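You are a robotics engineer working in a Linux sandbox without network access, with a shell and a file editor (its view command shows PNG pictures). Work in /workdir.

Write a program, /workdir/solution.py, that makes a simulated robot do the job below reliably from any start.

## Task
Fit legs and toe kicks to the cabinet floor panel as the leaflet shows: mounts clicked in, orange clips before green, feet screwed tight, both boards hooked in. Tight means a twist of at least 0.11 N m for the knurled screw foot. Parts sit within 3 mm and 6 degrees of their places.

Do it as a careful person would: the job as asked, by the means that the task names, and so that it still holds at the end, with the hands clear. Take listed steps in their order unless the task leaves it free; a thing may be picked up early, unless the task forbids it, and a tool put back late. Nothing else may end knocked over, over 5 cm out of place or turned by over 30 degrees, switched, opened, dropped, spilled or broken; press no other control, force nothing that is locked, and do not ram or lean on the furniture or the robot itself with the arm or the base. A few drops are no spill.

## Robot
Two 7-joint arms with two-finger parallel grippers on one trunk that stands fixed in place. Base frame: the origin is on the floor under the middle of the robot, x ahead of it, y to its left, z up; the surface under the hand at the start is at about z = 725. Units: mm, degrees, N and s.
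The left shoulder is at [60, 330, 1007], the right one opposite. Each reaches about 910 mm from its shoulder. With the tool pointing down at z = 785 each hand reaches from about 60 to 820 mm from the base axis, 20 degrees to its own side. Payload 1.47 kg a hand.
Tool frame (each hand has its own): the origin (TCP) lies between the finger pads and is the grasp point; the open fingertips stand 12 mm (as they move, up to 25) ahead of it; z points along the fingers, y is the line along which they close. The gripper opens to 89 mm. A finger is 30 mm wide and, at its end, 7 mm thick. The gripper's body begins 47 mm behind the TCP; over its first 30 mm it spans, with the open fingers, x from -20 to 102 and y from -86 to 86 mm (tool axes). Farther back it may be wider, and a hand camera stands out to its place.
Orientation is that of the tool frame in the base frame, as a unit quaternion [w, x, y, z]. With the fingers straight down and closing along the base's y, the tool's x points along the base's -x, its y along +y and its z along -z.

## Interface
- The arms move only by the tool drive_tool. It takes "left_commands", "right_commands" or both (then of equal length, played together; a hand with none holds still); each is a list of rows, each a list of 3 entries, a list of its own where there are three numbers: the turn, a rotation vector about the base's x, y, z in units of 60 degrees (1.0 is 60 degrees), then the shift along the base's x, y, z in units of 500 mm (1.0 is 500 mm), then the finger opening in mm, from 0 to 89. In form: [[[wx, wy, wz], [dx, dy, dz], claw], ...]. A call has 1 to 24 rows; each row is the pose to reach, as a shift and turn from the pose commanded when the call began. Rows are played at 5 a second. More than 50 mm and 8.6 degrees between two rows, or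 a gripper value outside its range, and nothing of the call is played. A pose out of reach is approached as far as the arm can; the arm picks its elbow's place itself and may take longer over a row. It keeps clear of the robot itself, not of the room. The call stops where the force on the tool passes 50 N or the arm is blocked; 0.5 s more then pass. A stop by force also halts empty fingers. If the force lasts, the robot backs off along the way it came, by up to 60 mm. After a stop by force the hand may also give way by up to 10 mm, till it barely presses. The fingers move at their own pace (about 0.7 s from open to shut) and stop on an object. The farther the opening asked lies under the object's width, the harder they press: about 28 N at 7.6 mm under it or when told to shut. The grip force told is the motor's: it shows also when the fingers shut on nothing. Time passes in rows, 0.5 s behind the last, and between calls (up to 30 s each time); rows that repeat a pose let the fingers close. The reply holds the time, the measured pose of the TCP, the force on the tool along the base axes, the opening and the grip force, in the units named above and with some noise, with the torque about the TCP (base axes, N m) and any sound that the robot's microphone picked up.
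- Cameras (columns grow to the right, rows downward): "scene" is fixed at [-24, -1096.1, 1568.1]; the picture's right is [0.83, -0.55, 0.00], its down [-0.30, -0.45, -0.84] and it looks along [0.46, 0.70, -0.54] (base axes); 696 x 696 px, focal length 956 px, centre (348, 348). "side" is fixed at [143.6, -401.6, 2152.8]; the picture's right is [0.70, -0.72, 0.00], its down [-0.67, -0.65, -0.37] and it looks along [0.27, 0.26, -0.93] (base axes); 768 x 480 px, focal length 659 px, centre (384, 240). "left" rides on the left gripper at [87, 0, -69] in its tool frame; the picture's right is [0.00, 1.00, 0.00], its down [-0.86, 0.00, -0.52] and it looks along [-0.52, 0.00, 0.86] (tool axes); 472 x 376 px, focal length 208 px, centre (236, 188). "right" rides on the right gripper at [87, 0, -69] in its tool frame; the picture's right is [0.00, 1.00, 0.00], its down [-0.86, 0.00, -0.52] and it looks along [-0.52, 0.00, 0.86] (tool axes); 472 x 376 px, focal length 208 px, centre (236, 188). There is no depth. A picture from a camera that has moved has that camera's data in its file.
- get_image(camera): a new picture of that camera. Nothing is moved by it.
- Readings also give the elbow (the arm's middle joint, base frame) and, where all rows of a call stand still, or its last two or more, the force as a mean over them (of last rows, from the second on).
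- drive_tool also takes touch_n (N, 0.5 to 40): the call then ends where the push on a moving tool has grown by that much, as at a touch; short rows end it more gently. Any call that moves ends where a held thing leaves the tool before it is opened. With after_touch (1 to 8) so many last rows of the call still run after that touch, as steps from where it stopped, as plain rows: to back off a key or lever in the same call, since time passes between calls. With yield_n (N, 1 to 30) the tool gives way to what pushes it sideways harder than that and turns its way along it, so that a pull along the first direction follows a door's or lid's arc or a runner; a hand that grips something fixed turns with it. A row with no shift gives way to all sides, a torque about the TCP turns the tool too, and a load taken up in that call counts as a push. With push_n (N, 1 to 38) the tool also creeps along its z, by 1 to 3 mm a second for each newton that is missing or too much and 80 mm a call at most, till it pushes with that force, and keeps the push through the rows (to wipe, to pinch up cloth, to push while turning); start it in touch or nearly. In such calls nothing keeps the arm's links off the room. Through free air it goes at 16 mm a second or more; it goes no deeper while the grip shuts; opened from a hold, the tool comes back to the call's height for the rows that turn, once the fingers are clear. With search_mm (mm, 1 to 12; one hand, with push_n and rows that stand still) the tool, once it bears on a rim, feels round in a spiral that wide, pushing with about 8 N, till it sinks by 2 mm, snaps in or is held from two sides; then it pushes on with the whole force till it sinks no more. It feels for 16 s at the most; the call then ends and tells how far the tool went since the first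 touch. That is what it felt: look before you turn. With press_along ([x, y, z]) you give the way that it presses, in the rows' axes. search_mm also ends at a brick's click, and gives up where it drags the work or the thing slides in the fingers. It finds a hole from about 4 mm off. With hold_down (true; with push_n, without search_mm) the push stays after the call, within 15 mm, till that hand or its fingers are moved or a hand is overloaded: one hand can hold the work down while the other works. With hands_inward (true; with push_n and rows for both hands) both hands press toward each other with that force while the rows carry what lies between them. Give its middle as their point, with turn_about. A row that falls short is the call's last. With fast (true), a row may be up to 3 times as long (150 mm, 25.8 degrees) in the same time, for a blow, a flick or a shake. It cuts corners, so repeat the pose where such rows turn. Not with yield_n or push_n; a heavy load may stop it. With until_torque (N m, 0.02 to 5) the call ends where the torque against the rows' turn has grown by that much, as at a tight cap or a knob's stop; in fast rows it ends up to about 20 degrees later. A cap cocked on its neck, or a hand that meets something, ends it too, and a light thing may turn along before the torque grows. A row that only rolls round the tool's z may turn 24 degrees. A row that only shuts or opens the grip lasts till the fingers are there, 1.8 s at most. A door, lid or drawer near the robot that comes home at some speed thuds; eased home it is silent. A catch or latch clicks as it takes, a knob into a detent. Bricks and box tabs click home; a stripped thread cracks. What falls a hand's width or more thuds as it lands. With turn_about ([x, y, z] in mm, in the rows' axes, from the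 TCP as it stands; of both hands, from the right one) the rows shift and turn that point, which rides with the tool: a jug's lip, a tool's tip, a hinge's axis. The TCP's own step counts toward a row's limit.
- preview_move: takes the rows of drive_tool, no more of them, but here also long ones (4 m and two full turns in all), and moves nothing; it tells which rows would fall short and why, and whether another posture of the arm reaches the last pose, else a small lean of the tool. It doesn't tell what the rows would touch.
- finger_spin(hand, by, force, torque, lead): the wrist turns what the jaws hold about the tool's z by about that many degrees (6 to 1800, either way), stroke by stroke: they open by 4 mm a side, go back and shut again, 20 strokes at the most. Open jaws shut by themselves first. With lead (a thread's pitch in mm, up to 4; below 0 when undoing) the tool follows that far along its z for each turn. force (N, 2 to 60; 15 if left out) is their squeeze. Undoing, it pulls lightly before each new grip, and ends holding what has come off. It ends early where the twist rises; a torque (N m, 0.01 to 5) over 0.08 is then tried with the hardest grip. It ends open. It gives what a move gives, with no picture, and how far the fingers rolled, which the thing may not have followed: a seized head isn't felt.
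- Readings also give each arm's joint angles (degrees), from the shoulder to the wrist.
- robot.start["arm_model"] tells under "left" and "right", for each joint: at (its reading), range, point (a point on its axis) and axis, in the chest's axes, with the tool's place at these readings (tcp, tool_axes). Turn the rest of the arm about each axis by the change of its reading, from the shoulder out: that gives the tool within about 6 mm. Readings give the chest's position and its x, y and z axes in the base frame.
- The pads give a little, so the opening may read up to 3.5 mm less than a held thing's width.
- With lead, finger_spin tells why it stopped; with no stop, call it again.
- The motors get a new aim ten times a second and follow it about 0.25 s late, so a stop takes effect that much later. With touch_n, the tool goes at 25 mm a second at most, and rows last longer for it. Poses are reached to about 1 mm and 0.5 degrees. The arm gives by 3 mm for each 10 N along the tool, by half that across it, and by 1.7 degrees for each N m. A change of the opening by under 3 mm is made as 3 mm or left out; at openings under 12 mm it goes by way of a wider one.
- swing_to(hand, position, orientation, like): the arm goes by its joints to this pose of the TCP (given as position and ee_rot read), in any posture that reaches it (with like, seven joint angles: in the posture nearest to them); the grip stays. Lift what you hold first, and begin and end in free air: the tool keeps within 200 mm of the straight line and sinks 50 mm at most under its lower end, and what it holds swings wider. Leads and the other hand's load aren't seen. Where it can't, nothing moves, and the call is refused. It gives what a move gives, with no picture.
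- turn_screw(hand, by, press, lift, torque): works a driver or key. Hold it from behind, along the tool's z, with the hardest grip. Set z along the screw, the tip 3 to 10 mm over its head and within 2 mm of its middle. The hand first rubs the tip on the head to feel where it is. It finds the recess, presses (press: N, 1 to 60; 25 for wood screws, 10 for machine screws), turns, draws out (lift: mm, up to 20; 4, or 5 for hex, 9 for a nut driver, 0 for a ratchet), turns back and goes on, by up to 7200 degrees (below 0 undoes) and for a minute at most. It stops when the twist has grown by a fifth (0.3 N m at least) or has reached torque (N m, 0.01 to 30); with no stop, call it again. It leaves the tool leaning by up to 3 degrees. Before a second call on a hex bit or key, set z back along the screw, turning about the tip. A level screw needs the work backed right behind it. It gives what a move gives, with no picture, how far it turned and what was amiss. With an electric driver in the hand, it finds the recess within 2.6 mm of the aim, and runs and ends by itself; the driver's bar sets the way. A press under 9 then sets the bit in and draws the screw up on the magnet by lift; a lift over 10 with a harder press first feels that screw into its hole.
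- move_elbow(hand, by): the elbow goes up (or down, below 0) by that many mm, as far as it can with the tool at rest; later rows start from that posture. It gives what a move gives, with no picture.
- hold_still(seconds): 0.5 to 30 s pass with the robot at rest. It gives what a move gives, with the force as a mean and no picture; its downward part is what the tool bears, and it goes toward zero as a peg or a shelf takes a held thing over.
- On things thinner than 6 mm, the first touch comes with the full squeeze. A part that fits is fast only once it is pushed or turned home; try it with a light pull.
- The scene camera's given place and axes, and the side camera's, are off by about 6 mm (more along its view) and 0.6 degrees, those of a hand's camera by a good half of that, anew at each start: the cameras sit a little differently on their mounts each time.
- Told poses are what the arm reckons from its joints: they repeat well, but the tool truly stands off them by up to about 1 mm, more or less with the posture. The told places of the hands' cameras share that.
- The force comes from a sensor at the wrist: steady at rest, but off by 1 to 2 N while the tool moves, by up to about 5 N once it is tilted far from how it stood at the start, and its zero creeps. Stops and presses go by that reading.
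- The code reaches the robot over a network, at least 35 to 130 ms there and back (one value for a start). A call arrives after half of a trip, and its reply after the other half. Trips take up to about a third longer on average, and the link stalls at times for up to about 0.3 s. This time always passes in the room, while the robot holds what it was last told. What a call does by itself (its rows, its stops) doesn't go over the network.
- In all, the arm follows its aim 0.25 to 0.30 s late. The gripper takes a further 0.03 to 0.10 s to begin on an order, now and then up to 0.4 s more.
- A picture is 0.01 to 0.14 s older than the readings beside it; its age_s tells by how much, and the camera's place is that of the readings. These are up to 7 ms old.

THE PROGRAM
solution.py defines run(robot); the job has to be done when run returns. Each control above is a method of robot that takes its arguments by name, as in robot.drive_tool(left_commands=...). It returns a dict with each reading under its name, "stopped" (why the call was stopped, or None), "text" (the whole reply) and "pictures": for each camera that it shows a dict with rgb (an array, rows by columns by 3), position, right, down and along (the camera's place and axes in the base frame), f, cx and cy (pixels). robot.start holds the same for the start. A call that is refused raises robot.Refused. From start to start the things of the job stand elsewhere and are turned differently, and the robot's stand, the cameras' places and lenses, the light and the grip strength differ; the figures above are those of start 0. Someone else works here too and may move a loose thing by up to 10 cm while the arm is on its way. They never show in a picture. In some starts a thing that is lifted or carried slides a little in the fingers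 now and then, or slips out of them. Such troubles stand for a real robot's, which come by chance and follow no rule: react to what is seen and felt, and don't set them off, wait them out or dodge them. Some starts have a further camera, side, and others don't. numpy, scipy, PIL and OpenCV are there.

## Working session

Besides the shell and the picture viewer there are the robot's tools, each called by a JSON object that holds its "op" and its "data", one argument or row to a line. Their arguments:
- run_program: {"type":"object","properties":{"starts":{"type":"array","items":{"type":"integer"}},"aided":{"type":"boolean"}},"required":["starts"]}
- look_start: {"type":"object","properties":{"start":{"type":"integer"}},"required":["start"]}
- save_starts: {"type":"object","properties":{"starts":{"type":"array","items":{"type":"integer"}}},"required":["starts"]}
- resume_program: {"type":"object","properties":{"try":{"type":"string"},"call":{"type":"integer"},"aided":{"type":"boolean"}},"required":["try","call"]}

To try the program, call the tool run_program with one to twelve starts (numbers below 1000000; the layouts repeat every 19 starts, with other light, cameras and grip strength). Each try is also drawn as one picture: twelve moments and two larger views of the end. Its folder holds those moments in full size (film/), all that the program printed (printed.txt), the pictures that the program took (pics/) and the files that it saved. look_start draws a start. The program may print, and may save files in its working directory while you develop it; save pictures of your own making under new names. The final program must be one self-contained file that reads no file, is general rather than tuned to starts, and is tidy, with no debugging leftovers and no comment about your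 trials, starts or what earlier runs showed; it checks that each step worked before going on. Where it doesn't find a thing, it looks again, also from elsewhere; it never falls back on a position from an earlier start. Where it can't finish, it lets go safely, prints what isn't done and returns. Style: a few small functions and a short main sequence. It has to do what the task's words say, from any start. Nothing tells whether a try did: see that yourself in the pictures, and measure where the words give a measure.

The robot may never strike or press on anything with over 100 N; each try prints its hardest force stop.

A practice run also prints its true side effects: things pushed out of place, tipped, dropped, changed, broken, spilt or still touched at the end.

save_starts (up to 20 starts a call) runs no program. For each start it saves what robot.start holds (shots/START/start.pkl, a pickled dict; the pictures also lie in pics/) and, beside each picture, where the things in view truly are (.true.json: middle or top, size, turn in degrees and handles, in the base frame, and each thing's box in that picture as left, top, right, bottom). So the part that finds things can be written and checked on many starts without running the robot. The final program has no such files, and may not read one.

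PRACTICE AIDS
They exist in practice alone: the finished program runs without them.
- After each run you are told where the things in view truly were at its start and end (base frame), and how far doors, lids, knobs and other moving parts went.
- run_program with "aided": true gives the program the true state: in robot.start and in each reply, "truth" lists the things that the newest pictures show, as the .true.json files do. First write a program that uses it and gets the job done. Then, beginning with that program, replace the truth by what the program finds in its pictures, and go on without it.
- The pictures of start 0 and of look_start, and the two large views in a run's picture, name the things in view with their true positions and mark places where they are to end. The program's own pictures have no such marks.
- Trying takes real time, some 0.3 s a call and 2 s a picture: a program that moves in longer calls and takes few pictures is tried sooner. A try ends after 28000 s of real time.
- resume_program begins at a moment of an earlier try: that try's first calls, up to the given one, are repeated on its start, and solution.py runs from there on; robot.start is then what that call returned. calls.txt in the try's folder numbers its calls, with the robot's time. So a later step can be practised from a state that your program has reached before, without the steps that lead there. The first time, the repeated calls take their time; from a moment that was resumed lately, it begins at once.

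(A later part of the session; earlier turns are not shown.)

```bash
cd /workdir; cat src/g_plan.py
```

```text
# ---------------------------------------------------------------- choosing a hand and a grasp

@dataclass(eq=False)
class Grasp:
    """The TCP's pose in a part's frame. Only a firm grasp serves for fitting the part."""
    pose: np.ndarray
    width: float
    tilt: float
    cost: float
    firm: bool

    @property
    def opening(self):
        return int(self.width) + 10


SQUARE, ROUND = range(0, 360, 90), range(0, 360, 15)
CLIP_GRIPS = [((0, 180), 40, (0, 0), (3, 14), 0), ((0, 180), 40, (0, 0), (6, 14), .5),
              ((90, 270), 64.6, (12.3, 0), (3, 14), 1), ((90, 270), 64.6, (12.3, 0), (6, 14), 1.5),
              ((45, 225), 56.6, (-3, -3), (3, 14), 5), ((135, 315), 56.6, (-3, 3), (3, 14), 5)]
BOARD_GRIPS = [((0, 180), 12, (0, 0), (45, 100), 0), ((0, 180), 12, (0, 0), (60, 100), 1), ((0, 180), 12, (0, 0), (76, 100), 2.5)]
GRIPS = {  # for an upright part: the hand's yaws, the width, the middle, the heights between which the pads bear, the cost
    'mount': [(SQUARE, 40, (0, 0), (8.5, 30), 0), (range(45, 360, 90), 56.6, (0, 0), (8.5, 30), 5)],
    'leg': [(SQUARE, 30, (0, 0), (34, 60), 0), (SQUARE, 30, (0, 0), (50, 75), .7), (ROUND, 16, (0, 0), (77.5, 95), 3)],
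    'foot': [(ROUND, 47, (0, 0), (21, 37), 0)],
    'orange clip': CLIP_GRIPS, 'green clip': CLIP_GRIPS, 'long board': BOARD_GRIPS, 'short board': BOARD_GRIPS,
}
CLIP_PINCHES = [((0, 180), 40, (0, 0, 7)), ((90, 270), 64.6, (12.3, 0, 7))]
PINCHES = {  # for a part that leans: the hand's yaws, the width and the middle
    'mount': [(SQUARE, 50, (0, 0, 8))],
    'leg': [(SQUARE, 30, (0, 0, z)) for z in (20, 40, 60)],
    'foot': [(ROUND, 47, (0, 0, 29))],
    'orange clip': CLIP_PINCHES, 'green clip': CLIP_PINCHES, 'long board': [], 'short board': [],
}
RESTS = {'mount': (0, 101), 'leg': (0, 90), 'foot': (0, 68, 90)}  # the leans at which a part stays; others stand upright only


def grasp_pose(tilt, width, heights):
    """The pose at which the pads reach down to the lower height and bear evenly about the z axis."""
    pad = apply(tool(0, tilt), Shape(box(30, 1, np.array([-22, 0]) + finger_reach(width)), 1000).skin(1))
    lift = heights[0] - pad[:, 2].min()
    return at(-pad[pad[:, 2] + lift < heights[1], 0].mean(), 0, lift) @ tool(0, tilt)


def possible(kind, options):
    return [grasp for grasp in options if not KINDS[kind][0].contains(apply(grasp.pose, hand_skin(grasp.opening))).any()]


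@cache
def grasps(kind):
    return possible(kind, (Grasp(at(*middle, yaw=yaw) @ grasp_pose(tilt, width, heights), width, tilt,
                                 cost + abs(tilt) / (40 if tilt > 0 else 10), cost < 3)
                           for yaws, width, middle, heights, cost in GRIPS[kind] for yaw in yaws for tilt in range(-20, 61, 10)))


@cache
def pinches(kind):
    return possible(kind, (Grasp(at(*middle, yaw) @ tool(0, tilt) @ at(z=-back), width, tilt, back / 8, False)
                           for yaws, width, middle in PINCHES[kind]
                           for yaw, tilt, back in itertools.product(yaws, range(-180, 180, 10), (4, 10, 16, 21))))


def strain(hand, pose, opening, lift, reliefs):
    """What it costs to take the hand down to this pose from that much higher; infinite if it cannot be done."""
    slant, tilt = abs(pose[2, 1]), heading([-pose[2, 2], pose[2, 0]])
    if slant > .6 or not -36 < tilt < 82:
        return np.inf
    stretch = max(hand.stretch(pose), hand.stretch(raised(pose, lift)))
    if stretch > 645 or not hand.reaches(pose, 645) or not reliefs[0].clear(pose, hand_skin(opening)):
        return np.inf
    narrow = not reliefs[1].clear(pose, hand_skin(opening))
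    return (hand.bearing(pose)[1] / 130) ** 2 + max(0, stretch - 625) / 6 + 2 * narrow + 10 * slant ** 2


def holds(bench, pose, choices, reliefs):
    """The cost of each (hand, grasp) that can hold a part at this pose."""
    lift = bench.ceiling - pose[2, 3]
    costs = {(hand, grasp): strain(hand, pose @ grasp.pose, grasp.opening, lift, reliefs) for hand, grasp in choices}
    return {choice: cost for choice, cost in costs.items() if cost < np.inf}


def reliefs_of(bodies):
    return Relief(bodies, 3), Relief(bodies, 8)


@dataclass(eq=False)
class Move:
    """A part carried to a goal: into its slot, with that turn about the seat, or else onto the table."""
    cost: float
    hand: Hand
    grasp: Grasp
    part: Body
    goal: np.ndarray
    turn: object = None


def spots(bench, bodies, skin, yaws):
    """Free places on the table, beside the panel, for a part with this skin."""
    relief, (x0, y0) = Relief(bodies, 22), bench.panel.pose[:2, 3]
    poses = [at(x0 + x, y0 + side * y, TABLE, yaw) for x in range(-130, 100, 55) for y in range(215, 400, 45)
             for side in (1, -1) for yaw in yaws]
    return [pose for pose in poses if relief.clear(pose, skin) and apply(pose, skin)[:, 0].min() > x0 - 175]


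def pickups(bench, part, bodies):
    choices = itertools.product(bench.hands, (pinches if lean(part.pose) > 1 else grasps)(part.kind))
    return {choice: cost + choice[1].cost for choice, cost in holds(bench, part.pose, choices, reliefs_of(without(bodies, part))).items()}


def cheapest(costs, count):
    return dict(sorted(costs.items(), key=lambda item: item[1])[:count])


def set_downs(bench, part, picks, onward=None):
    """Moves of an upright part to the table; with onward (costs by hand and grasp), only to where one of these can take it up."""
    bodies = without(bench.bodies, part)
    reliefs, moves = reliefs_of(bodies), []
    for spot in spots(bench, bodies, part.shape.skin(12), range(0, part.shape.period or 360, 45)):
        later = [cost + onward[choice] for choice, cost in holds(bench, spot, onward, reliefs).items()] if onward else [0]
        if later:
            moves += [Move(4 + picks[choice] + cost + min(later) + apart(spot, part.pose) / 500, *choice, part, spot)
                      for choice, cost in holds(bench, spot, cheapest(picks, 12), reliefs).items()]
    return moves


def rightings(bench, part, picks):
    """Moves that put a leaning part on the table, as nearly upright as one grasp allows."""
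    bodies, skin = without(bench.bodies, part), part.shape.skin(6)
    reliefs, moves = reliefs_of(bodies), []
    places = sorted(spots(bench, bodies, Shape(drum(25, (0, 1)), 1000).skin(8), [0]), key=lambda spot: apart(spot, part.pose))
    for (hand, grasp), tilt in itertools.product(cheapest(picks, 200), range(-30, 81, 10)):
        attitude = tool(0, tilt) @ inv(grasp.pose)
        attitude = at(*-Body(part.kind, attitude).middle[:2], -apply(attitude, skin)[:, 2].min()) @ attitude
        rest = min(RESTS.get(part.kind, [0]), key=lambda rest: abs(rest - lean(attitude)))
        for place, yaw in itertools.product(places[:12] if abs(rest - lean(attitude)) < 22 else [], (-50, 0, 50)):
            goal = place @ at(yaw=heading(place[:3, 3] - hand.shoulder) + yaw) @ attitude
            cost = picks[hand, grasp] + strain(hand, goal @ grasp.pose, grasp.opening, 120, reliefs)
            moves.append(Move(cost + (rest + abs(rest - lean(goal))) / 5 + apart(place, part.pose) / 500, hand, grasp, part, goal))
    return [move for move in moves if move.cost < np.inf]


def removals(bench, part, picks):
    return (rightings if lean(part.pose) > 1 else set_downs)(bench, part, picks)


def fittings(bench, slot, part=None):
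    """For each (hand, grasp) that can fill the slot once that part is lifted, its cost and its turn about the seat."""
    choices = [(hand, grasp) for hand in bench.hands for grasp in grasps(slot.kind) if grasp.firm]
    reliefs, found, period = reliefs_of(without(bench.bodies, part)), {}, KINDS[slot.kind][0].period or 30
    for turn in range(0, 360, period):
        for choice, cost in holds(bench, bench.panel.pose @ slot.seat @ at(yaw=turn), choices, reliefs).items():
            found[choice] = min(found.get(choice, (np.inf, 0)), (cost + (choice[1].tilt / 16) ** 2, turn))
    return found


def deliveries(bench, slot, part):
    """The moves that bring this part into the slot, or to where another grasp can."""
    picks = pickups(bench, part, bench.bodies)
    if lean(part.pose) > 1 or part.kind != slot.kind:
        return removals(bench, part, picks)
    fits = fittings(bench, slot, part)
    moves = [Move(cost + fits[choice][0], *choice, part, bench.panel.pose @ slot.seat @ at(yaw=fits[choice][1]), fits[choice][1])
             for choice, cost in picks.items() if choice in fits]
    if picks and fits and all(move.cost > 8 for move in moves):
        moves += set_downs(bench, part, picks, cheapest({choice: cost + choice[1].cost for choice, (cost, _) in fits.items()}, 24))
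    return moves


def clearings(bench, part):
    """Moves that take away a neighbour which keeps the hands from this part."""
    return [move for other in without(bench.loose, part)
            if apart(part.pose, other.pose) < 330 and pickups(bench, part, without(bench.bodies, other))
            for move in removals(bench, other, pickups(bench, other, bench.bodies))
            if apart(move.goal, part.pose) > max(220, apart(other.pose, part.pose) + 60)]


def feasible(bench, move):
    """Asks the robot whether the arm can do the whole move."""
    hand, take, leave = move.hand, move.part.pose @ move.grasp.pose, move.goal @ move.grasp.pose
    over_take, over_leave = (raised(pose @ move.grasp.pose, bench.ceiling - pose[2, 3]) for pose in (move.part.pose, move.goal))
    bench.use(hand)
    first, second = hand.between(hand.aim, over_take), hand.between(over_take, over_leave)
    return hand.can_follow([*first[:-1:4], over_take, take, over_take, *second[:-1:4], over_leave, leave][-24:])


def plan(bench, slot):
    """The best move toward filling this slot. Parts that have been dropped come first."""
    own = [part for part in bench.loose if part.kind == slot.kind]
    for parts in [part for part in bench.loose if part.astray], own:
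        for options in lambda part: deliveries(bench, slot, part), lambda part: clearings(bench, part):
            for move in sorted((move for part in parts for move in options(part)), key=lambda move: move.cost)[:30]:
                if feasible(bench, move):
                    return move
    raise Mishap(f'no {slot.kind} can be reached')


# ---------------------------------------------------------------- choosing a way

def best_of(costs, spread):
    """The parameters, about that far from zero, at which costs(rows of parameters) is least."""
    best, chance = np.zeros(len(spread)), np.random.default_rng(0)
    for width in np.repeat([1, 1, .5, .3, .2, .1], 3):
        trials = np.vstack([best, best + width * np.array(spread) * chance.normal(size=(20, len(spread)))])
        best = trials[costs(trials).argmin()]
    return best


def route(bench, hand, goal):
    """Poses from above the hand to above goal that clear everything, and the height of the ground under each.
    An empty hand keeps high. A part is carried a finger's width up, over level ground where there is some."""
    shares, tight, wide = np.linspace(0, 1, 71), Relief(bench.bodies, 3), Relief(bench.bodies, 12)
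    direct, waves = hand.way(hand.aim, goal, np.clip(1.25 * shares - .125, 0, 1)), np.sin(np.pi * np.outer(shares, [1, 2, 3]))
    load = apply(direct, hand.held.skin(8) if hand.held else np.zeros((1, 3))).astype('f4')
    points = np.concatenate([apply(direct, hand.skin).astype('f4'), load], 1)
    floor = (TABLE if hand.held else bench.ceiling) - points[..., 2].min(1)

    def bowed(bows):
        poses, shifts = np.tile(direct, (len(bows), 1, 1, 1)), waves @ bows.reshape(-1, 3, 2)
        poses[..., :2, 3] += shifts
        steps = norm(np.diff(poses[..., :2, 1::2] * [100, 1], axis=1, prepend=poses[:, :1, :2, 1::2] * [100, 1]), axis=(2, 3))
        way, lifts = steps.cumsum(1), (wide.under(points, shifts) - points[..., 2]).max(2)
        ends = np.nonzero((way < 20) | (way > way[:, -1:] - 20))
        lifts[ends] = (tight.under(points[ends[1]], shifts[ends]) - points[ends[1], :, 2]).max(1)
        heights = direct[:, 2, 3] + np.maximum(lifts + 12, floor)
        heights[:, 0] = np.maximum(heights[:, 0], hand.aim[2, 3])
        poses[..., 2, 3] = (heights[:, None] - np.abs(way[:, None] - way[..., None])).max(2)
        return poses, steps, wide.under(load, shifts)

    def costs(bows):
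        poses, steps, ground = bowed(bows)
        shifts, risk = poses[..., :3, 3] - direct[:, :3, 3], 2 * np.maximum(np.abs(hand.stretch(poses) - 465) - 165, 0)
        if hand.held:
            x, _, z = np.moveaxis(load.min(1) + shifts, -1, 0)
            risk += ((z - ground.min(2)) / 20) ** 2 + 4 * (np.ptp(ground, axis=2) > 3) + np.maximum(bench.panel.pose[0, 3] - 175 - x, 0)
        else:
            risk += (shifts[..., 2] - floor) / 30
        return (steps * risk).sum(1) + 3 * norm(np.diff(poses[..., :2, 3], axis=1), axis=2).sum(1)
    poses, _, ground = bowed(best_of(costs, [90, 90, 45, 45, 25, 25])[None])
    return poses[0], ground[0].max(1)
```

```bash
cd /workdir; cat src/h_act.py; cat src/z_debug.py
```

```text
# ---------------------------------------------------------------- looking closely

def trueness(bench, view):
    """Notes where the work stands now. Returns what is left: the error of this view's height and lean."""
    edges = np.vstack([body.edges for body in bench.work])
    shift = offset(edges, [view], bench.bodies, bench.panel.pose, (5, 5, 1, .3, .3, 2), (8, 6, 4, 3, 2, 2))
    seen, outline = shift @ bench.panel.pose, rim(bench.panel)
    outline = carried(shift, outline[view.sees(outline[:, :3], bench.bodies)])
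    log('panel', six(inv(bench.panel.pose) @ seen), len(outline), len(outline) and hits(view, outline).mean().round(2))  #dbg
    if len(outline) > 30 and hits(view, outline).mean() < .6:
        raise Mishap('the panel has been moved')
    bench.panel.pose = at(*seen[:2, 3], TABLE, heading(seen[:3, 0]))
    return seen @ inv(bench.panel.pose)


def pad_frame(hand):
    return at(*apply(hand.pose, np.array([0, 0, 12])), heading(hand.pose[:3, 1]) - 90)


def note_hold(hand, part):
    """Notes how a part that has been gripped, but not yet lifted, sits in the fingers and how it looks there."""
    view = hand.look()
    shift = offset(part.edges, [view], [part], pad_frame(hand), (2, 1, 1, .2, .3, .3), (3, 2, 2))
    shift = levelled(view, shift, rim(part)[:, :3].mean(0))
    save([view], 'hold', part=(part.kind, part.pose), pose=hand.pose)  #dbg
    seen = Body(part.kind, shift @ part.pose)
    hand.held = Body(part.kind, inv(hand.pose) @ seen.pose)
    hand.marks = carried(inv(seen.pose), traced(seen.edges[view.sees(seen.edges[:, :3], [seen])], view))
    log('hold', six(inv(pad_frame(hand)) @ shift @ pad_frame(hand)), len(hand.marks))  #dbg


def look_holding(hand):
    """Takes a picture, and notes from it how the held part has slid in the fingers."""
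    view, frame, part = hand.look(), pad_frame(hand), Body(hand.held.kind, hand.pose @ hand.held.pose)
    save([view], 'held', pose=hand.pose, held=(hand.held.kind, hand.held.pose), marks=hand.marks)  #dbg
    if len(hand.marks) > 20:
        marks = carried(part.pose, hand.marks)
        shift = slide(view, marks, frame, part.skin(20)[:, 2].max() - frame[2, 3] + 18)
        if not np.allclose(shift, np.eye(4), atol=1e-3):
            shift = offset(carried(shift, marks), [view], [], frame, (.5, .1, 1, 0, 1, 0), (2, 2)) @ shift
            log('SLID', six(inv(frame) @ shift @ frame))  #dbg
        part.pose = shift @ part.pose
    hand.held.pose = inv(hand.pose) @ part.pose
    view.screens.append(part)
    return view


def seated_pose(bench, slot, move, view):
    """The hand's pose with the held part in its seat, from a picture of what takes the part."""
    error = trueness(bench, view)
    part = Body(slot.kind, bench.panel.pose @ slot.seat @ at(yaw=move.turn))
    edges = np.vstack([body.edges for body in bench.work if body.kind == slot.host])
    near = norm(edges[:, :2] - part.pose[:2, 3], axis=1) < norm(part.shape.high[:2]) + 20
    edges = edges[near & (edges[:, 2] > edges[near, 2].max() - 25)]
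    view.camera, middle = inv(error) @ view.camera, edges[:, :3].mean(0)
    play = offset(edges, [view], bench.bodies, at(*middle), (.5, .5, 0, 0, 0, .5), (3, 2, 2))
    view.camera = error @ view.camera
    log('host', six(inv(part.pose) @ play @ part.pose))  #dbg
    seated = levelled(view, error @ play, middle) @ part.pose @ inv(move.hand.held.pose)
    if norm(turn_of(move.hand.held.pose @ move.grasp.pose)) > 4:
        if strain(move.hand, seated, move.grasp.opening, 20, reliefs_of(bench.bodies)) == np.inf:
            raise Mishap(f'the {slot.kind} has turned in the fingers')
    return seated


def check_around(bench, view, place):
    """Makes sure that the loose things near a place still stand where they were seen."""
    for body in bench.loose:
        if apart(body.pose, place) < 200 and lean(body.pose) < 1:
            others = without(bench.bodies, body)
            now = refined(body, [view], others)
            score = evidence(now, [view], others)
            log('around', body.kind, body.pose[:2, 3].round(), six(inv(body.pose) @ now.pose)[[0, 1, 5]], score.round(2), '*' * int(apart(body.pose, place) < 3))  #dbg
            if score[:2].mean() < .3:
                raise Mishap(f'a {body.kind} has been moved')


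def check_seated(bench, slot, hand):
    """Makes sure that the part just fitted shows in its seat."""
    view = hand.look()
    save([view], 'after', slot=SLOTS.index(slot))  #dbg
    trueness(bench, view)
    *others, part = bench.work
    now = refined(part, [view], others)
    along, across, tint = evidence(now, [view], others)
    log('AFTER', slot.kind, six(inv(part.pose) @ now.pose), np.round([along, across, tint], 2))  #dbg
    if not (along + across > .5 and tint > .1 and apart(now.pose, part.pose) < 3):
        doubt(bench, slot)
        raise Mishap(f'the {slot.kind} does not show in its seat')


def doubt(bench, slot):
    bench.loose.append(Body(slot.kind, bench.panel.pose @ bench.filled.pop(slot)))


# ---------------------------------------------------------------- handling parts

def rise(bench, hand):
    height = bench.ceiling - apply(hand.aim, hand.skin)[:, 2].min()
    if height > 2:
        hand.glide(raised(hand.aim, height), 20)


def travel(bench, hand, goal):
    """Takes the empty hand to high above goal."""
    bench.use(hand)
    rise(bench, hand)
    hand.follow(route(bench, hand, goal)[0], 42)


def stages(poses, ground, risen):
    """A route, cut before each step up in the ground that does not follow close on the last."""
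    way, cuts, last = norm(np.diff(poses[:, :3, 3], axis=0), axis=1).cumsum(), [], -risen
    for index in np.flatnonzero(np.diff(ground) > 3):
        if last + 70 < way[index] < way[-1] - 15:
            cuts, last = [*cuts, index + 1], way[index]
    log('route', way[-1].round(), cuts, (poses[::7, :3, 3] - [0, 0, TABLE]).round().astype(int).tolist())  #dbg
    return np.split(poses, cuts)


def carry(bench, hand, goal):
    """Takes the held part to just above goal, by a new route whenever it has slid. Returns a picture from there."""
    for _ in range(6):
        skin, (poses, ground) = hand.held.skin(50), route(bench, hand, goal @ inv(hand.held.pose))
        risen = poses[0, 2, 3] - hand.aim[2, 3]
        if risen > 2:
            hand.glide(poses[0], 20)
        for stage in stages(poses, ground, risen):
            hand.follow(stage, 22)
            view = look_holding(hand)
            if np.abs(hand.held.skin(50) - skin).max() > 3:
                break
        else:
            return view
    raise Mishap(f'the {hand.held.kind} keeps sliding')


def check_grip(hand, grasp):
    if abs(hand.read('opening') - grasp.width) > (4 if grasp.firm else 11):
        raise Mishap('the part is not in the fingers')


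def pick(bench, move):
    hand, part = move.hand, move.part
    hand.opening = move.grasp.opening
    travel(bench, hand, part.pose @ move.grasp.pose)
    for height in np.ptp(part.skin(50)[:, 2]) + 10, 0:
        view = hand.look()
        save([view], 'pick', part=(part.kind, part.pose))  #dbg
        check_around(bench, view, part.pose)
        if lean(part.pose) < 1:
            part.pose = refined(part, [view], without(bench.bodies, part)).pose
        goal = part.pose @ move.grasp.pose
        hand.glide(raised(goal, hand.aim[2, 3] - goal[2, 3]))
        if hand.lower(raised(goal, min(height, hand.aim[2, 3] - goal[2, 3])), 5) > 2.5:
            raise Mishap(f'something lies in the way to a {part.kind}')
    hand.grip(0)
    check_grip(hand, move.grasp)
    log('picked', six(inv(goal) @ hand.pose))  #dbg
    pose = hand.pose @ inv(move.grasp.pose)
    note_hold(hand, Body(part.kind, raised(pose, part.pose[2, 3] - pose[2, 3])))
    bench.loose.remove(part)


def let_go(bench, hand, opening):
    """Opens the fingers, drops whatever push the arm still has, and rises."""
    hand.held = None
    hand.grip(opening)
    hand.ease()
    rise(bench, hand)


def set_down(bench, move):
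    """Tells whether the part is sure to stand where it was meant to."""
    hand = move.hand
    carry(bench, hand, move.goal)
    above = hand.lower(raised(move.goal, -12) @ inv(hand.held.pose), 4) - 12
    log('SETDOWN', round(above, 1), round(lean(move.goal)))  #dbg
    bench.loose.append(Body(move.part.kind, move.goal))
    let_go(bench, hand, move.grasp.opening)
    return abs(above) < 5 and lean(move.part.pose) < 1


def press(hand, force):
    hand.drive([hand.aim] * 12, push_n=force, yield_n=2, press_along=[0, 0, -1])


def sink(bench, slot, move, view):
    """Lowers the part into its seat. Where it meets a rim, it is lifted and aimed anew, a little wider each time."""
    hand = move.hand
    for attempt in range(10):
        beside = .35 * max(0, attempt - 1) ** .5 * np.array([np.cos(2.4 * attempt), np.sin(2.4 * attempt)])
        seated = at(*beside) @ seated_pose(bench, slot, move, view)
        hand.glide(raised(seated, max(hand.aim[2, 3] - seated[2, 3], (slot.rims[0] + 4) * (attempt == 0))), 5)
        height = hand.lower(raised(seated, -4), 10, 2.6) - 4
        log('PECK', slot.kind, attempt, 'IN' if height < .55 * slot.rims[-1] else 'out', round(height, 1), six(inv(seated) @ raised(hand.pose, -height))[[0, 1, 3, 4, 5]], hand.side, move.grasp.tilt)  #dbg
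        check_grip(hand, move.grasp)
        if height < .55 * slot.rims[-1]:
            return height > 3 and press(hand, 8)
        hand.glide(raised(hand.aim, 7), 5)
        view = look_holding(hand)
    raise Mishap(f'the {slot.kind} would not go in')


def click(hand):
    for force in 26, 30, 34:
        if 'snap' not in hand.heard:
            press(hand, force)
    if 'snap' not in hand.heard:
        raise Mishap('the mount did not click in')


def insert(bench, slot, move):
    hand = move.hand
    view = carry(bench, hand, move.goal @ (at(5, -5) if 'board' in slot.kind else at()))
    hand.heard = ''
    sink(bench, slot, move, view)
    if slot.kind == 'mount':
        click(hand)
    bench.filled[slot] = slot.seat
    let_go(bench, hand, move.grasp.opening)
    check_seated(bench, slot, hand)


# ---------------------------------------------------------------- screwing a foot tight

def screwed(angle):
    """How a foot moves as it is turned clockwise by this angle."""
    return at(z=-PITCH * angle / 360, yaw=-angle)


def strokes(bench, foot):
    """The ways to turn a foot at this pose, best first: hand, grasp, the hand's first pose on the foot, and its sweep."""
    reliefs, found = reliefs_of([body for body in bench.bodies if apart(body.pose, foot) > 5]), []
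    for hand, grasp in itertools.product(bench.hands, {grasp.tilt: grasp for grasp in grasps('foot') if grasp.tilt >= 0}.values()):
        facing = heading(foot[:3, 3] - hand.shoulder) - heading((foot @ grasp.pose)[:3, 1]) - 90
        poses = [at(yaw=facing + yaw) @ grasp.pose for yaw in range(120, -121, -8)]
        for fits, run in itertools.groupby(poses, lambda pose: strain(hand, foot @ pose, grasp.opening, 25, reliefs) < 2):
            run = list(run)
            if fits and len(run) > 5:
                found.append((hand, grasp, run[0], 8 * len(run) - 8))
    return sorted(found, key=lambda entry: entry[1].tilt * 3 - entry[3])


def reach_foot(bench, slot):
    """Puts a hand round the foot. Returns that hand, its grasp and sweep, and the foot's pose as it is seen."""
    foot = bench.panel.pose @ bench.filled[slot]
    for hand, grasp, first, sweep in strokes(bench, foot):
        bench.use(hand)
        if hand.can_follow([*hand.between(hand.aim, foot @ first)[::4], *(foot @ screwed(a) @ first for a in np.linspace(0, sweep, 11))]):
            break
    else:
        raise Mishap('no hand can turn the foot')
    log('SWEEP', hand.side, grasp.tilt, sweep, 0)  #dbg
    hand.opening = grasp.opening
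    travel(bench, hand, foot @ first)
    foot = trueness(bench, hand.look()) @ bench.panel.pose @ bench.filled[slot]
    hand.glide(raised(foot @ first, hand.aim[2, 3] - (foot @ first)[2, 3]))
    if hand.lower(foot @ first, 5) > 2.5:
        raise Mishap('something lies in the way to the foot')
    return hand, grasp, sweep, foot, first


def turn_foot(hand, grasp, foot, first, angles, twist):
    """One stroke through these angles, and back with open fingers. Returns how far it went, and whether that twist ended it."""
    hand.grip(0)
    check_grip(hand, grasp)
    resisted = not hand.drive([foot @ screwed(angle) @ first for angle in angles], until_torque=twist)
    if resisted and 'torque' not in hand.reply['stopped']:
        raise Mishap('the hand was held up at the foot')
    angle = min(range(0, angles[-1] + 1), key=lambda a: norm(turn_of(inv(foot @ screwed(a) @ first) @ hand.pose)))
    hand.grip(grasp.opening)
    hand.move([foot @ at(z=-PITCH * angle / 360, yaw=-a) @ first for a in np.linspace(angle, 0, angle // 16 + 2)[1:]], fast=True)
    return angle, resisted


def tighten(bench, slot):
    """Runs the foot down in long strokes, then turns it slowly till it has twice stood the twist."""
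    hand, grasp, sweep, foot, first = reach_foot(bench, slot)
    stops, resisted = 0, False
    for _ in range(90):
        left = int((bench.filled[slot][2, 3] - slot.seat[2, 3] + THREAD) * 360 / PITCH) - 72
        slowly = resisted or left < 16
        angles = range(2, 41, 2) if slowly else range(8, min(sweep, left) + 1, 8)
        angle, resisted = turn_foot(hand, grasp, foot, first, angles, TIGHT if slowly else .25)
        foot, bench.filled[slot] = (raised(pose, -PITCH * angle / 360) for pose in (foot, bench.filled[slot]))
        stops = stops + 1 if slowly and resisted else 0
        log('STROKE', angle, 2088 - left + angle, slowly, resisted)  #dbg
        if stops >= 2 and left < 400:
            bench.filled[slot] = raised(slot.seat, -THREAD)
            return rise(bench, hand)
        if left < -700:
            break
    doubt(bench, slot)
    raise Mishap('the foot does not get tight')


# ---------------------------------------------------------------- the job

def free(bench, hand):
    """Takes a hand out of whatever it was doing. What it still holds is put on the table."""
    hand.rest()
    if hand.held and hand.read('opening') > 6:
        hand.ease()
        part = look_holding(hand).screens[-1]
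        grasp = Grasp(inv(hand.held.pose), hand.read('opening'), 0, 0, False)
        moves = set_downs(bench, part, {(hand, grasp): 0}) or rightings(bench, part, {(hand, grasp): 0})
        if moves:
            return set_down(bench, min(moves, key=lambda move: move.cost))
    if hand.held:
        bench.loose.append(Body(hand.held.kind, hand.pose @ hand.held.pose))
    let_go(bench, hand, max(hand.opening, min(OPEN, int(hand.read('opening')) + 10)))


def fill(bench, slot):
    """Brings a part into the slot, by way of the table if need be, and makes it fast."""
    move, troubled = None, False
    for _ in range(16):
        try:
            if troubled:
                free(bench, bench.active)
                resurvey(bench)
            troubled = False
            if slot not in bench.filled:
                move = plan(bench, slot)
                log('MOVE', SLOTS.index(slot), move.part.kind, brief(move.part.pose), move.hand.side, move.grasp.tilt, move.grasp.width, move.turn, round(move.cost, 1))  #dbg
                pick(bench, move)
                if move.turn is None:
                    troubled = not set_down(bench, move)
                    continue
                insert(bench, slot, move)
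            if slot.kind == 'foot':
                save_state(bench)  #dbg
                tighten(bench, slot)
            save_state(bench)  #dbg
            return
        except (Mishap, bench.robot.Refused) as mishap:
            log('MISHAP', mishap)  #dbg
            print('!', mishap, LOG['n'])  #dbg
            troubled = True
            if move:
                move.grasp.cost += .5
            LOG['mishaps'] = LOG.get('mishaps', 0) + 1  #dbg
            if LOG['mishaps'] > MISHAPS: raise  #dbg
    raise Mishap(f'a {slot.kind} could not be fitted')


def retire(bench):
    """Lets go safely and takes the hands out of the way."""
    with contextlib.suppress(Mishap, bench.robot.Refused):
        if bench.panel:
            free(bench, bench.active)
        for hand in bench.hands:
            hand.park()


def run(robot):
    bench, done = Bench(robot), 0
    try:
        survey(bench)
        for slot in SLOTS:
            fill(bench, slot)
            done += 1
    except (Mishap, robot.Refused) as trouble:
        print(f'Stopped: {trouble}. Not done:', ', '.join(slot.kind for slot in SLOTS[done:]))
    retire(bench)


import pickle, time, traceback, copy
np.set_printoptions(linewidth=250, suppress=True, legacy='1.25')
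MISHAPS = 9
LOG = {'n': 0, 't': 0, 'file': None, 'saves': 0, 't0': time.time()}


def log(*words):
    if LOG['file'] is None:
        LOG['file'] = open('log.txt', 'w')
    print(f"{LOG['n']:4d} {LOG['t']:6.1f}", *words, file=LOG['file'], flush=True)


def brief(pose):
    return np.r_[pose[:3, 3], heading(pose[:3, 0]), np.degrees(np.arccos(np.clip(pose[2, 2], -1, 1)))].round(1)


def six(pose):
    return np.r_[pose[:3, 3], turn_of(pose)].round(2)


def log_call(hand, count, options):
    r = hand.reply
    log('   .', hand.side[0], count, options or '', hand.read('position'), 'F', hand.read('wrist_force'), 'T', hand.read('wrist_torque'), 'o', hand.read('opening'),
        'q', hand.read('joint angles').round().astype(int), (r['stopped'] or '')[:60], r.get('heard') or '', *[k for k in r if 'reach' in k])


def log_bench(bench):
    for b in bench.bodies:
        log('body', b.kind, brief(b.pose), b.middle.round())
    save_state(bench)


def save_state(bench):
    hands = [{k: v for k, v in h.__dict__.items() if k not in ('robot', 'reply', 'held')} | {'held': h.held and (h.held.kind, h.held.pose)} for h in bench.hands]
    pack = lambda bodies: [(b.kind, b.pose) for b in bodies]
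    pickle.dump(dict(hands=hands, panel=bench.panel.pose, fixtures=pack(bench.fixtures), loose=pack(bench.loose),
                     filled={SLOTS.index(s): p for s, p in bench.filled.items()}), open(f"state{LOG['n']:04d}.pkl", 'wb'))


def load_state(bench, state):
    for h, d in zip(bench.hands, state['hands']):
        h.__dict__.update(d)
        h.held = d['held'] and Body(*d['held'])
    bench.panel, bench.filled = Body('panel', state['panel']), {SLOTS[i]: p for i, p in state['filled'].items()}
    bench.fixtures, bench.loose = ([Body(*b) for b in state[k]] for k in ('fixtures', 'loose'))


def save(views, tag, **more):
    rows = [dict(rgb=(255 * (v.light - .002).clip(0) ** (1 / 2.2)).round().astype('u1'), side=v.hand.side, focal=v.focal, centre=v.centre, camera=v.camera, grey=v.grey,
                 screens=[(b.kind, b.pose) for b in v.screens]) for v in views]
    pickle.dump(dict(views=rows, **more), open(f"{tag}{LOG['n']:04d}.pkl", 'wb'))


class Counted:
    def __init__(self, robot):
        self.robot, self.start, self.Refused = robot, robot.start, robot.Refused

    def __getattr__(self, name):
        def call(**arguments):
            reply = getattr(self.robot, name)(**arguments)
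            LOG['n'] += 1
            LOG['t'] = reply.get('time_s', LOG['t'])
            if name == 'preview_move' and 'fall short' in reply['text']:
                log('preview', reply['text'][:200].replace('\n', ' '))
            return reply
        return call


def debug_run(robot, main):
    try:
        main(Counted(robot))
    except Exception:
        log(traceback.format_exc())
        print(traceback.format_exc().splitlines()[-1])
    log('end', 'real', round(time.time() - LOG['t0']), 'cpu', round(time.process_time()))
```

```bash
cd /workdir; cat lg.sh; cat v2.py; grep -n "MISHAP\|SLID\|MOVE\|SETDOWN\|STRAY" runs/020_start89/log.txt | cut -c1-170 | head -90
```

```text
# lg.sh run from to [pattern to drop]
awk -v a=$2 -v b=$3 '$1>=a && $1<=b' runs/$1*/log.txt | grep -v " find \| body ${4:+\|$4}" | sed "s/ q \[[^]]*\]//; s/  */ /g; s/{'push_n': \([0-9]*\)[^}]*}/push\1/; s/{'touch_n': \([0-9]*\)}/touch\1/; s/stopped in row \([0-9]*\) ([a-z ]*)/STOP\1/; s/the force on the tool changed.*/touch/; s/\[ /[/g; s/ \]/]/g" | cut -c1-150
from dev import *
# v2.py run:n ... held pictures with marks (red: as before, green: after slide)
ims=[]
for a in sys.argv[1:]:
    r,n=a.split(':');V,d=views_of(f'runs/{r[:3]}_start{r[4:]}/held{int(n):04d}.pkl');v=V[0]
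    P=d['pose']@d['held'][1];M=carried(P,d['marks']);part=Body(d['held'][0],P)
    frame=at(*apply(d['pose'],np.array([0,0,12])),heading(d['pose'][:3,1])-90)
    VERBOSE[0]=1;S=slide(v,M,frame,part.skin(20)[:,2].max()-frame[2,3]+18)
    ims.append(overlay(v,[(M,(255,0,0)),(carried(S,M),(0,255,0))],size=480))
mont(ims,cols=3,scale=1)
60:  62   89.3 MOVE 0 mount [463.6  73.7 725.   12.    0. ] right 10 40 0 2.7
90:  89  160.5 MOVE 1 mount [472.3 301.9 725.   70.8   0. ] left 0 40 90 2.1
126: 117  199.4 MOVE 2 mount [695.1 203.6 725.   34.7   0. ] left 10 40 0 2.8
162: 142  234.5 MOVE 3 mount [577.  249.5 725.    4.7   0. ] left 0 40 90 2.4
174: 149  246.1 MISHAP a mount has been moved
224: 192  323.8 MOVE 3 mount [513.3 223.5 725.    5.7   0. ] left 0 40 0 2.1
256: 219  366.6 MOVE 4 leg [546.8 318.7 725.   50.7   0. ] right 30 30 0 4.3
275: 235  389.9 SLID [  4.2   -0.01  -0.77  -0.   -10.87  -0.  ]
351: 291  457.1 MISHAP the leg would not go in
359: 300  469.2 SETDOWN 0.1 0
409: 343  515.7 MOVE 4 leg [ 746.  -213.2  725.    -0.2    0. ] right 10 30 0 0.7
448: 372  586.4 MOVE 5 leg [652.3 309.2 725.   82.9   0. ] left 0 30 0 0.5
471: 394  618.8 SLID [-0.19  0.05  0.31  0.    1.09  0.  ]
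479: 399  624.9 SLID [-0.12  0.07 -0.4  -0.   -0.35 -0.  ]
490: 407  635.2 MOVE 6 leg [779.7 227.2 725.   28.5   0. ] left 20 30 0 2.2
507: 423  659.7 SLID [ 0.11  0.01  0.62  0.   -0.04 -0.  ]
520: 434  673.4 MOVE 7 leg [923.  261.6 725.    6.    0. ] left 60 30 None 5.9
535: 450  698.3 SLID [-2.58  0.    0.8  -0.    6.96 -0.  ]
539: 453  702.8 SLID [ 0.1   0.02  0.36 -0.   -0.33 -0.  ]
541: 454  704.9 SETDOWN 1.8 0
545: 458  708.7 MOVE 7 leg [731.1 260.7 725.    0.    0. ] left 0 30 0 0.0
562: 474  731.2 SLID [ 2.12  0.01  2.11 -0.   -4.82 -0.  ]
566: 477  735.7 SLID [ 2.02 -0.02  1.12  0.   -4.81 -0.  ]
570: 480  740.3 SLID [  0.16  -0.03 -13.09   0.     0.78  -0.  ]
586: 492  758.5 MISHAP the leg does not show in its seat
614: 545  850.6 STRAY leg [571.  91.] [450.2  85.2 739.1   4.8  75.7] [488. 110. 751.] 0.64
641: 548  875.0 MOVE 7 leg [450.2  85.2 739.1   4.8  75.7] right 60 30 None 2.5
655: 565  902.9 SETDOWN 19.9 0
686: 617  996.8 STRAY leg [511. 216.] [ 507.2  215.7  743.8 -128.3    0.4] [507. 216. 791.] 0.59
711: 618  996.8 MOVE 7 leg [ 507.2  215.7  743.8 -128.3    0. ] left 0 30 270 0.1
728: 636 1029.1 MISHAP the panel has been moved
735: 644 1040.7 SETDOWN 18.8 0
764: 697 1132.5 STRAY leg [566. 215.] [567.8 213.7 744.    0.7   0.4] [567. 214. 791.] 0.66
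789: 698 1132.5 MOVE 7 leg [567.8 213.7 744.    0.7   0. ] left 0 30 90 0.4
805: 713 1167.4 SLID [-0.09 -0.1  -1.43  0.   -0.58  0.  ]
808: 716 1170.6 SLID [-0.15 -0.14  0.64 -0.    0.06 -0.  ]
810: 716 1170.6 MISHAP the panel has been moved
816: 723 1180.8 SLID [-0.06 -0.06  1.09 -0.   -0.65 -0.  ]
818: 724 1182.2 SETDOWN 19.2 0
847: 777 1272.6 STRAY leg [571. 191.] [572.8 189.3 744.5  44.5   0.2] [573. 189. 792.] 0.64
872: 778 1272.6 MOVE 7 leg [572.8 189.3 744.5  44.5   0. ] left 0 30 90 0.6
889: 796 1309.1 MISHAP the panel has been moved
896: 804 1320.4 SETDOWN 19.2 0
925: 857 1412.0 STRAY leg [572. 168.] [572.4 165.9 744.4 -45.4   0.3] [572. 166. 792.] 0.61
949: 858 1412.0 MOVE 7 leg [572.4 165.9 744.4 -45.4   0. ] left 0 30 0 0.6
966: 876 1448.5 MISHAP the panel has been moved
973: 884 1459.0 SETDOWN 19.5 0
1002: 939 1550.4 STRAY orange clip [ 662. -240.] [ 682.3 -259.8  725.2 -171.5    1.6] [ 670. -262.  732.] 0.76
1009: 953 1595.0 STRAY leg [579. 146.] [582.  143.  744.2  90.5   0.4] [582. 143. 791.] 0.61
1033: 954 1595.0 MOVE 7 leg [582.  143.  744.2  90.5   0. ] left 0 30 90 0.4
1049: 972 1633.1 SLID [-0.56 -0.01 -0.76 -0.   -1.57 -0.  ]
1051: 972 1633.1 MISHAP the panel has been moved
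1057: 979 1642.8 SLID [-0.14  0.06  0.87  0.    1.17 -0.  ]
1059: 980 1644.2 SETDOWN 18.8 0
1088:1035 1738.2 STRAY orange clip [ 670. -262.] [ 688.8 -281.9  725.  -165.5    2. ] [ 677. -285.  732.] 0.79
1095:1049 1787.3 STRAY leg [533. 125.] [534.2 119.9 744.6 -45.5   0.6] [535. 120. 792.] 0.61
1121:1052 1804.0 MOVE 7 leg [534.2 119.9 744.6 -45.5   0. ] right 0 30 270 0.5
1138:1070 1830.6 MISHAP the panel has been moved
1145:1078 1843.1 SETDOWN 19.5 0
1176:1135 1935.6 STRAY short board [ 647. -376.] [ 650.9 -401.7  722.6   -0.8    2.4] [ 652. -395.  773.] 0.37
1182:1150 1955.8 STRAY orange clip [ 677. -285.] [ 701.5 -303.1  724.1 -163.8    1.2] [ 690. -307.  731.] 0.8
1189:1164 2005.0 STRAY leg [538. 103.] [544.1 105.1 743.8  -0.2   0.2] [544. 105. 791.] 0.64
1241:1242 2127.1 STRAY short board [ 690. -423.] [ 663.3 -420.9  725.    -1.1    3. ] [ 666. -412.  775.] 0.37
1247:1257 2148.6 STRAY short board [ 690. -278.] [ 643.3 -350.7  739.  -161.     0.1] [ 646. -358.  789.] 0.4
1251:1266 2162.9 STRAY short board [ 545. -423.] [ 468.4 -498.3  759.4   64.5    0.4] [ 462. -495.  809.] 0.36
1254:1272 2172.4 STRAY short board [ 545. -278.] [ 629.3 -350.1  721.3   17.6    1.9] [ 625. -343.  771.] 0.35
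1260:1287 2191.3 STRAY short board [ 835. -423.] [ 812.5 -339.9  726.7 -143.5    2. ] [ 818. -345.  777.] 0.36
1266:1302 2213.8 STRAY short board [ 690. -568.] [ 651.  -631.4  724.6   -2.4    0.7] [ 651. -623.  775.] 0.53
1272:1317 2235.2 STRAY short board [ 835. -278.] [ 751.7 -278.3  721.  -161.1    3.5] [ 755. -289.  770.] 0.39
1277:1329 2254.4 STRAY short board [ 545. -568.] [ 626.  -625.7  721.9    3.1    2.1] [ 625. -620.  772.] 0.46
1283:1344 2276.6 STRAY short board [ 690. -133.] [618.4 -76.5 742.   17.1   0.2] [616. -69. 792.] 0.33
1288:1356 2293.7 STRAY short board [ 545. -133.] [ 536.4 -179.8  745.9  106.2    0.6] [ 528. -182.  796.] 0.37
1294:1371 2317.5 STRAY short board [ 835. -568.] [ 754.7 -627.2  725.4  174.2    1.1] [ 755. -635.  775.] 0.53
1300:1386 2339.6 STRAY short board [ 835. -133.] [853.9 -55.4 720.9 -86.8   2.8] [861. -57. 771.] 0.4
1308:1403 2366.3 STRAY short board [690.  12.] [758.5 -68.7 730.4 -74.2   4.8] [767. -62. 780.] 0.25
1314:1418 2386.0 STRAY short board [545.  12.] [503.9 -38.3 742.8 -47.4   3.6] [511. -30. 792.] 0.23
1320:1433 2406.9 STRAY short board [835.  12.] [847.5 -24.7 724.6 -87.3   2.6] [853. -25. 775.] 0.28
1326:1448 2425.1 STRAY short board [690. 157.] [605.2  76.6 746.3 -29.9   1. ] [610.  83. 796.] 0.16
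1331:1460 2441.3 STRAY short board [545. 157.] [494.3 167.2 727.1 -89.4   3.4] [500. 168. 777.] 0.23
1337:1475 2462.5 STRAY short board [835. 157.] [849.8  76.2 723.  -92.3   1.3] [857.  76. 773.] 0.25
1343:1490 2482.0 STRAY short board [690. 302.] [646.3 372.9 802.  180.    1.4] [646. 366. 852.] 0.43
1346:1496 2492.2 STRAY short board [545. 302.] [628.6 356.1 760.7   0.1   1. ] [629. 365. 811.] 0.34
1352:1511 2508.9 STRAY short board [835. 302.] [ 754.7  372.9  797.6 -180.     4.2] [758. 366. 848.] 0.23
```

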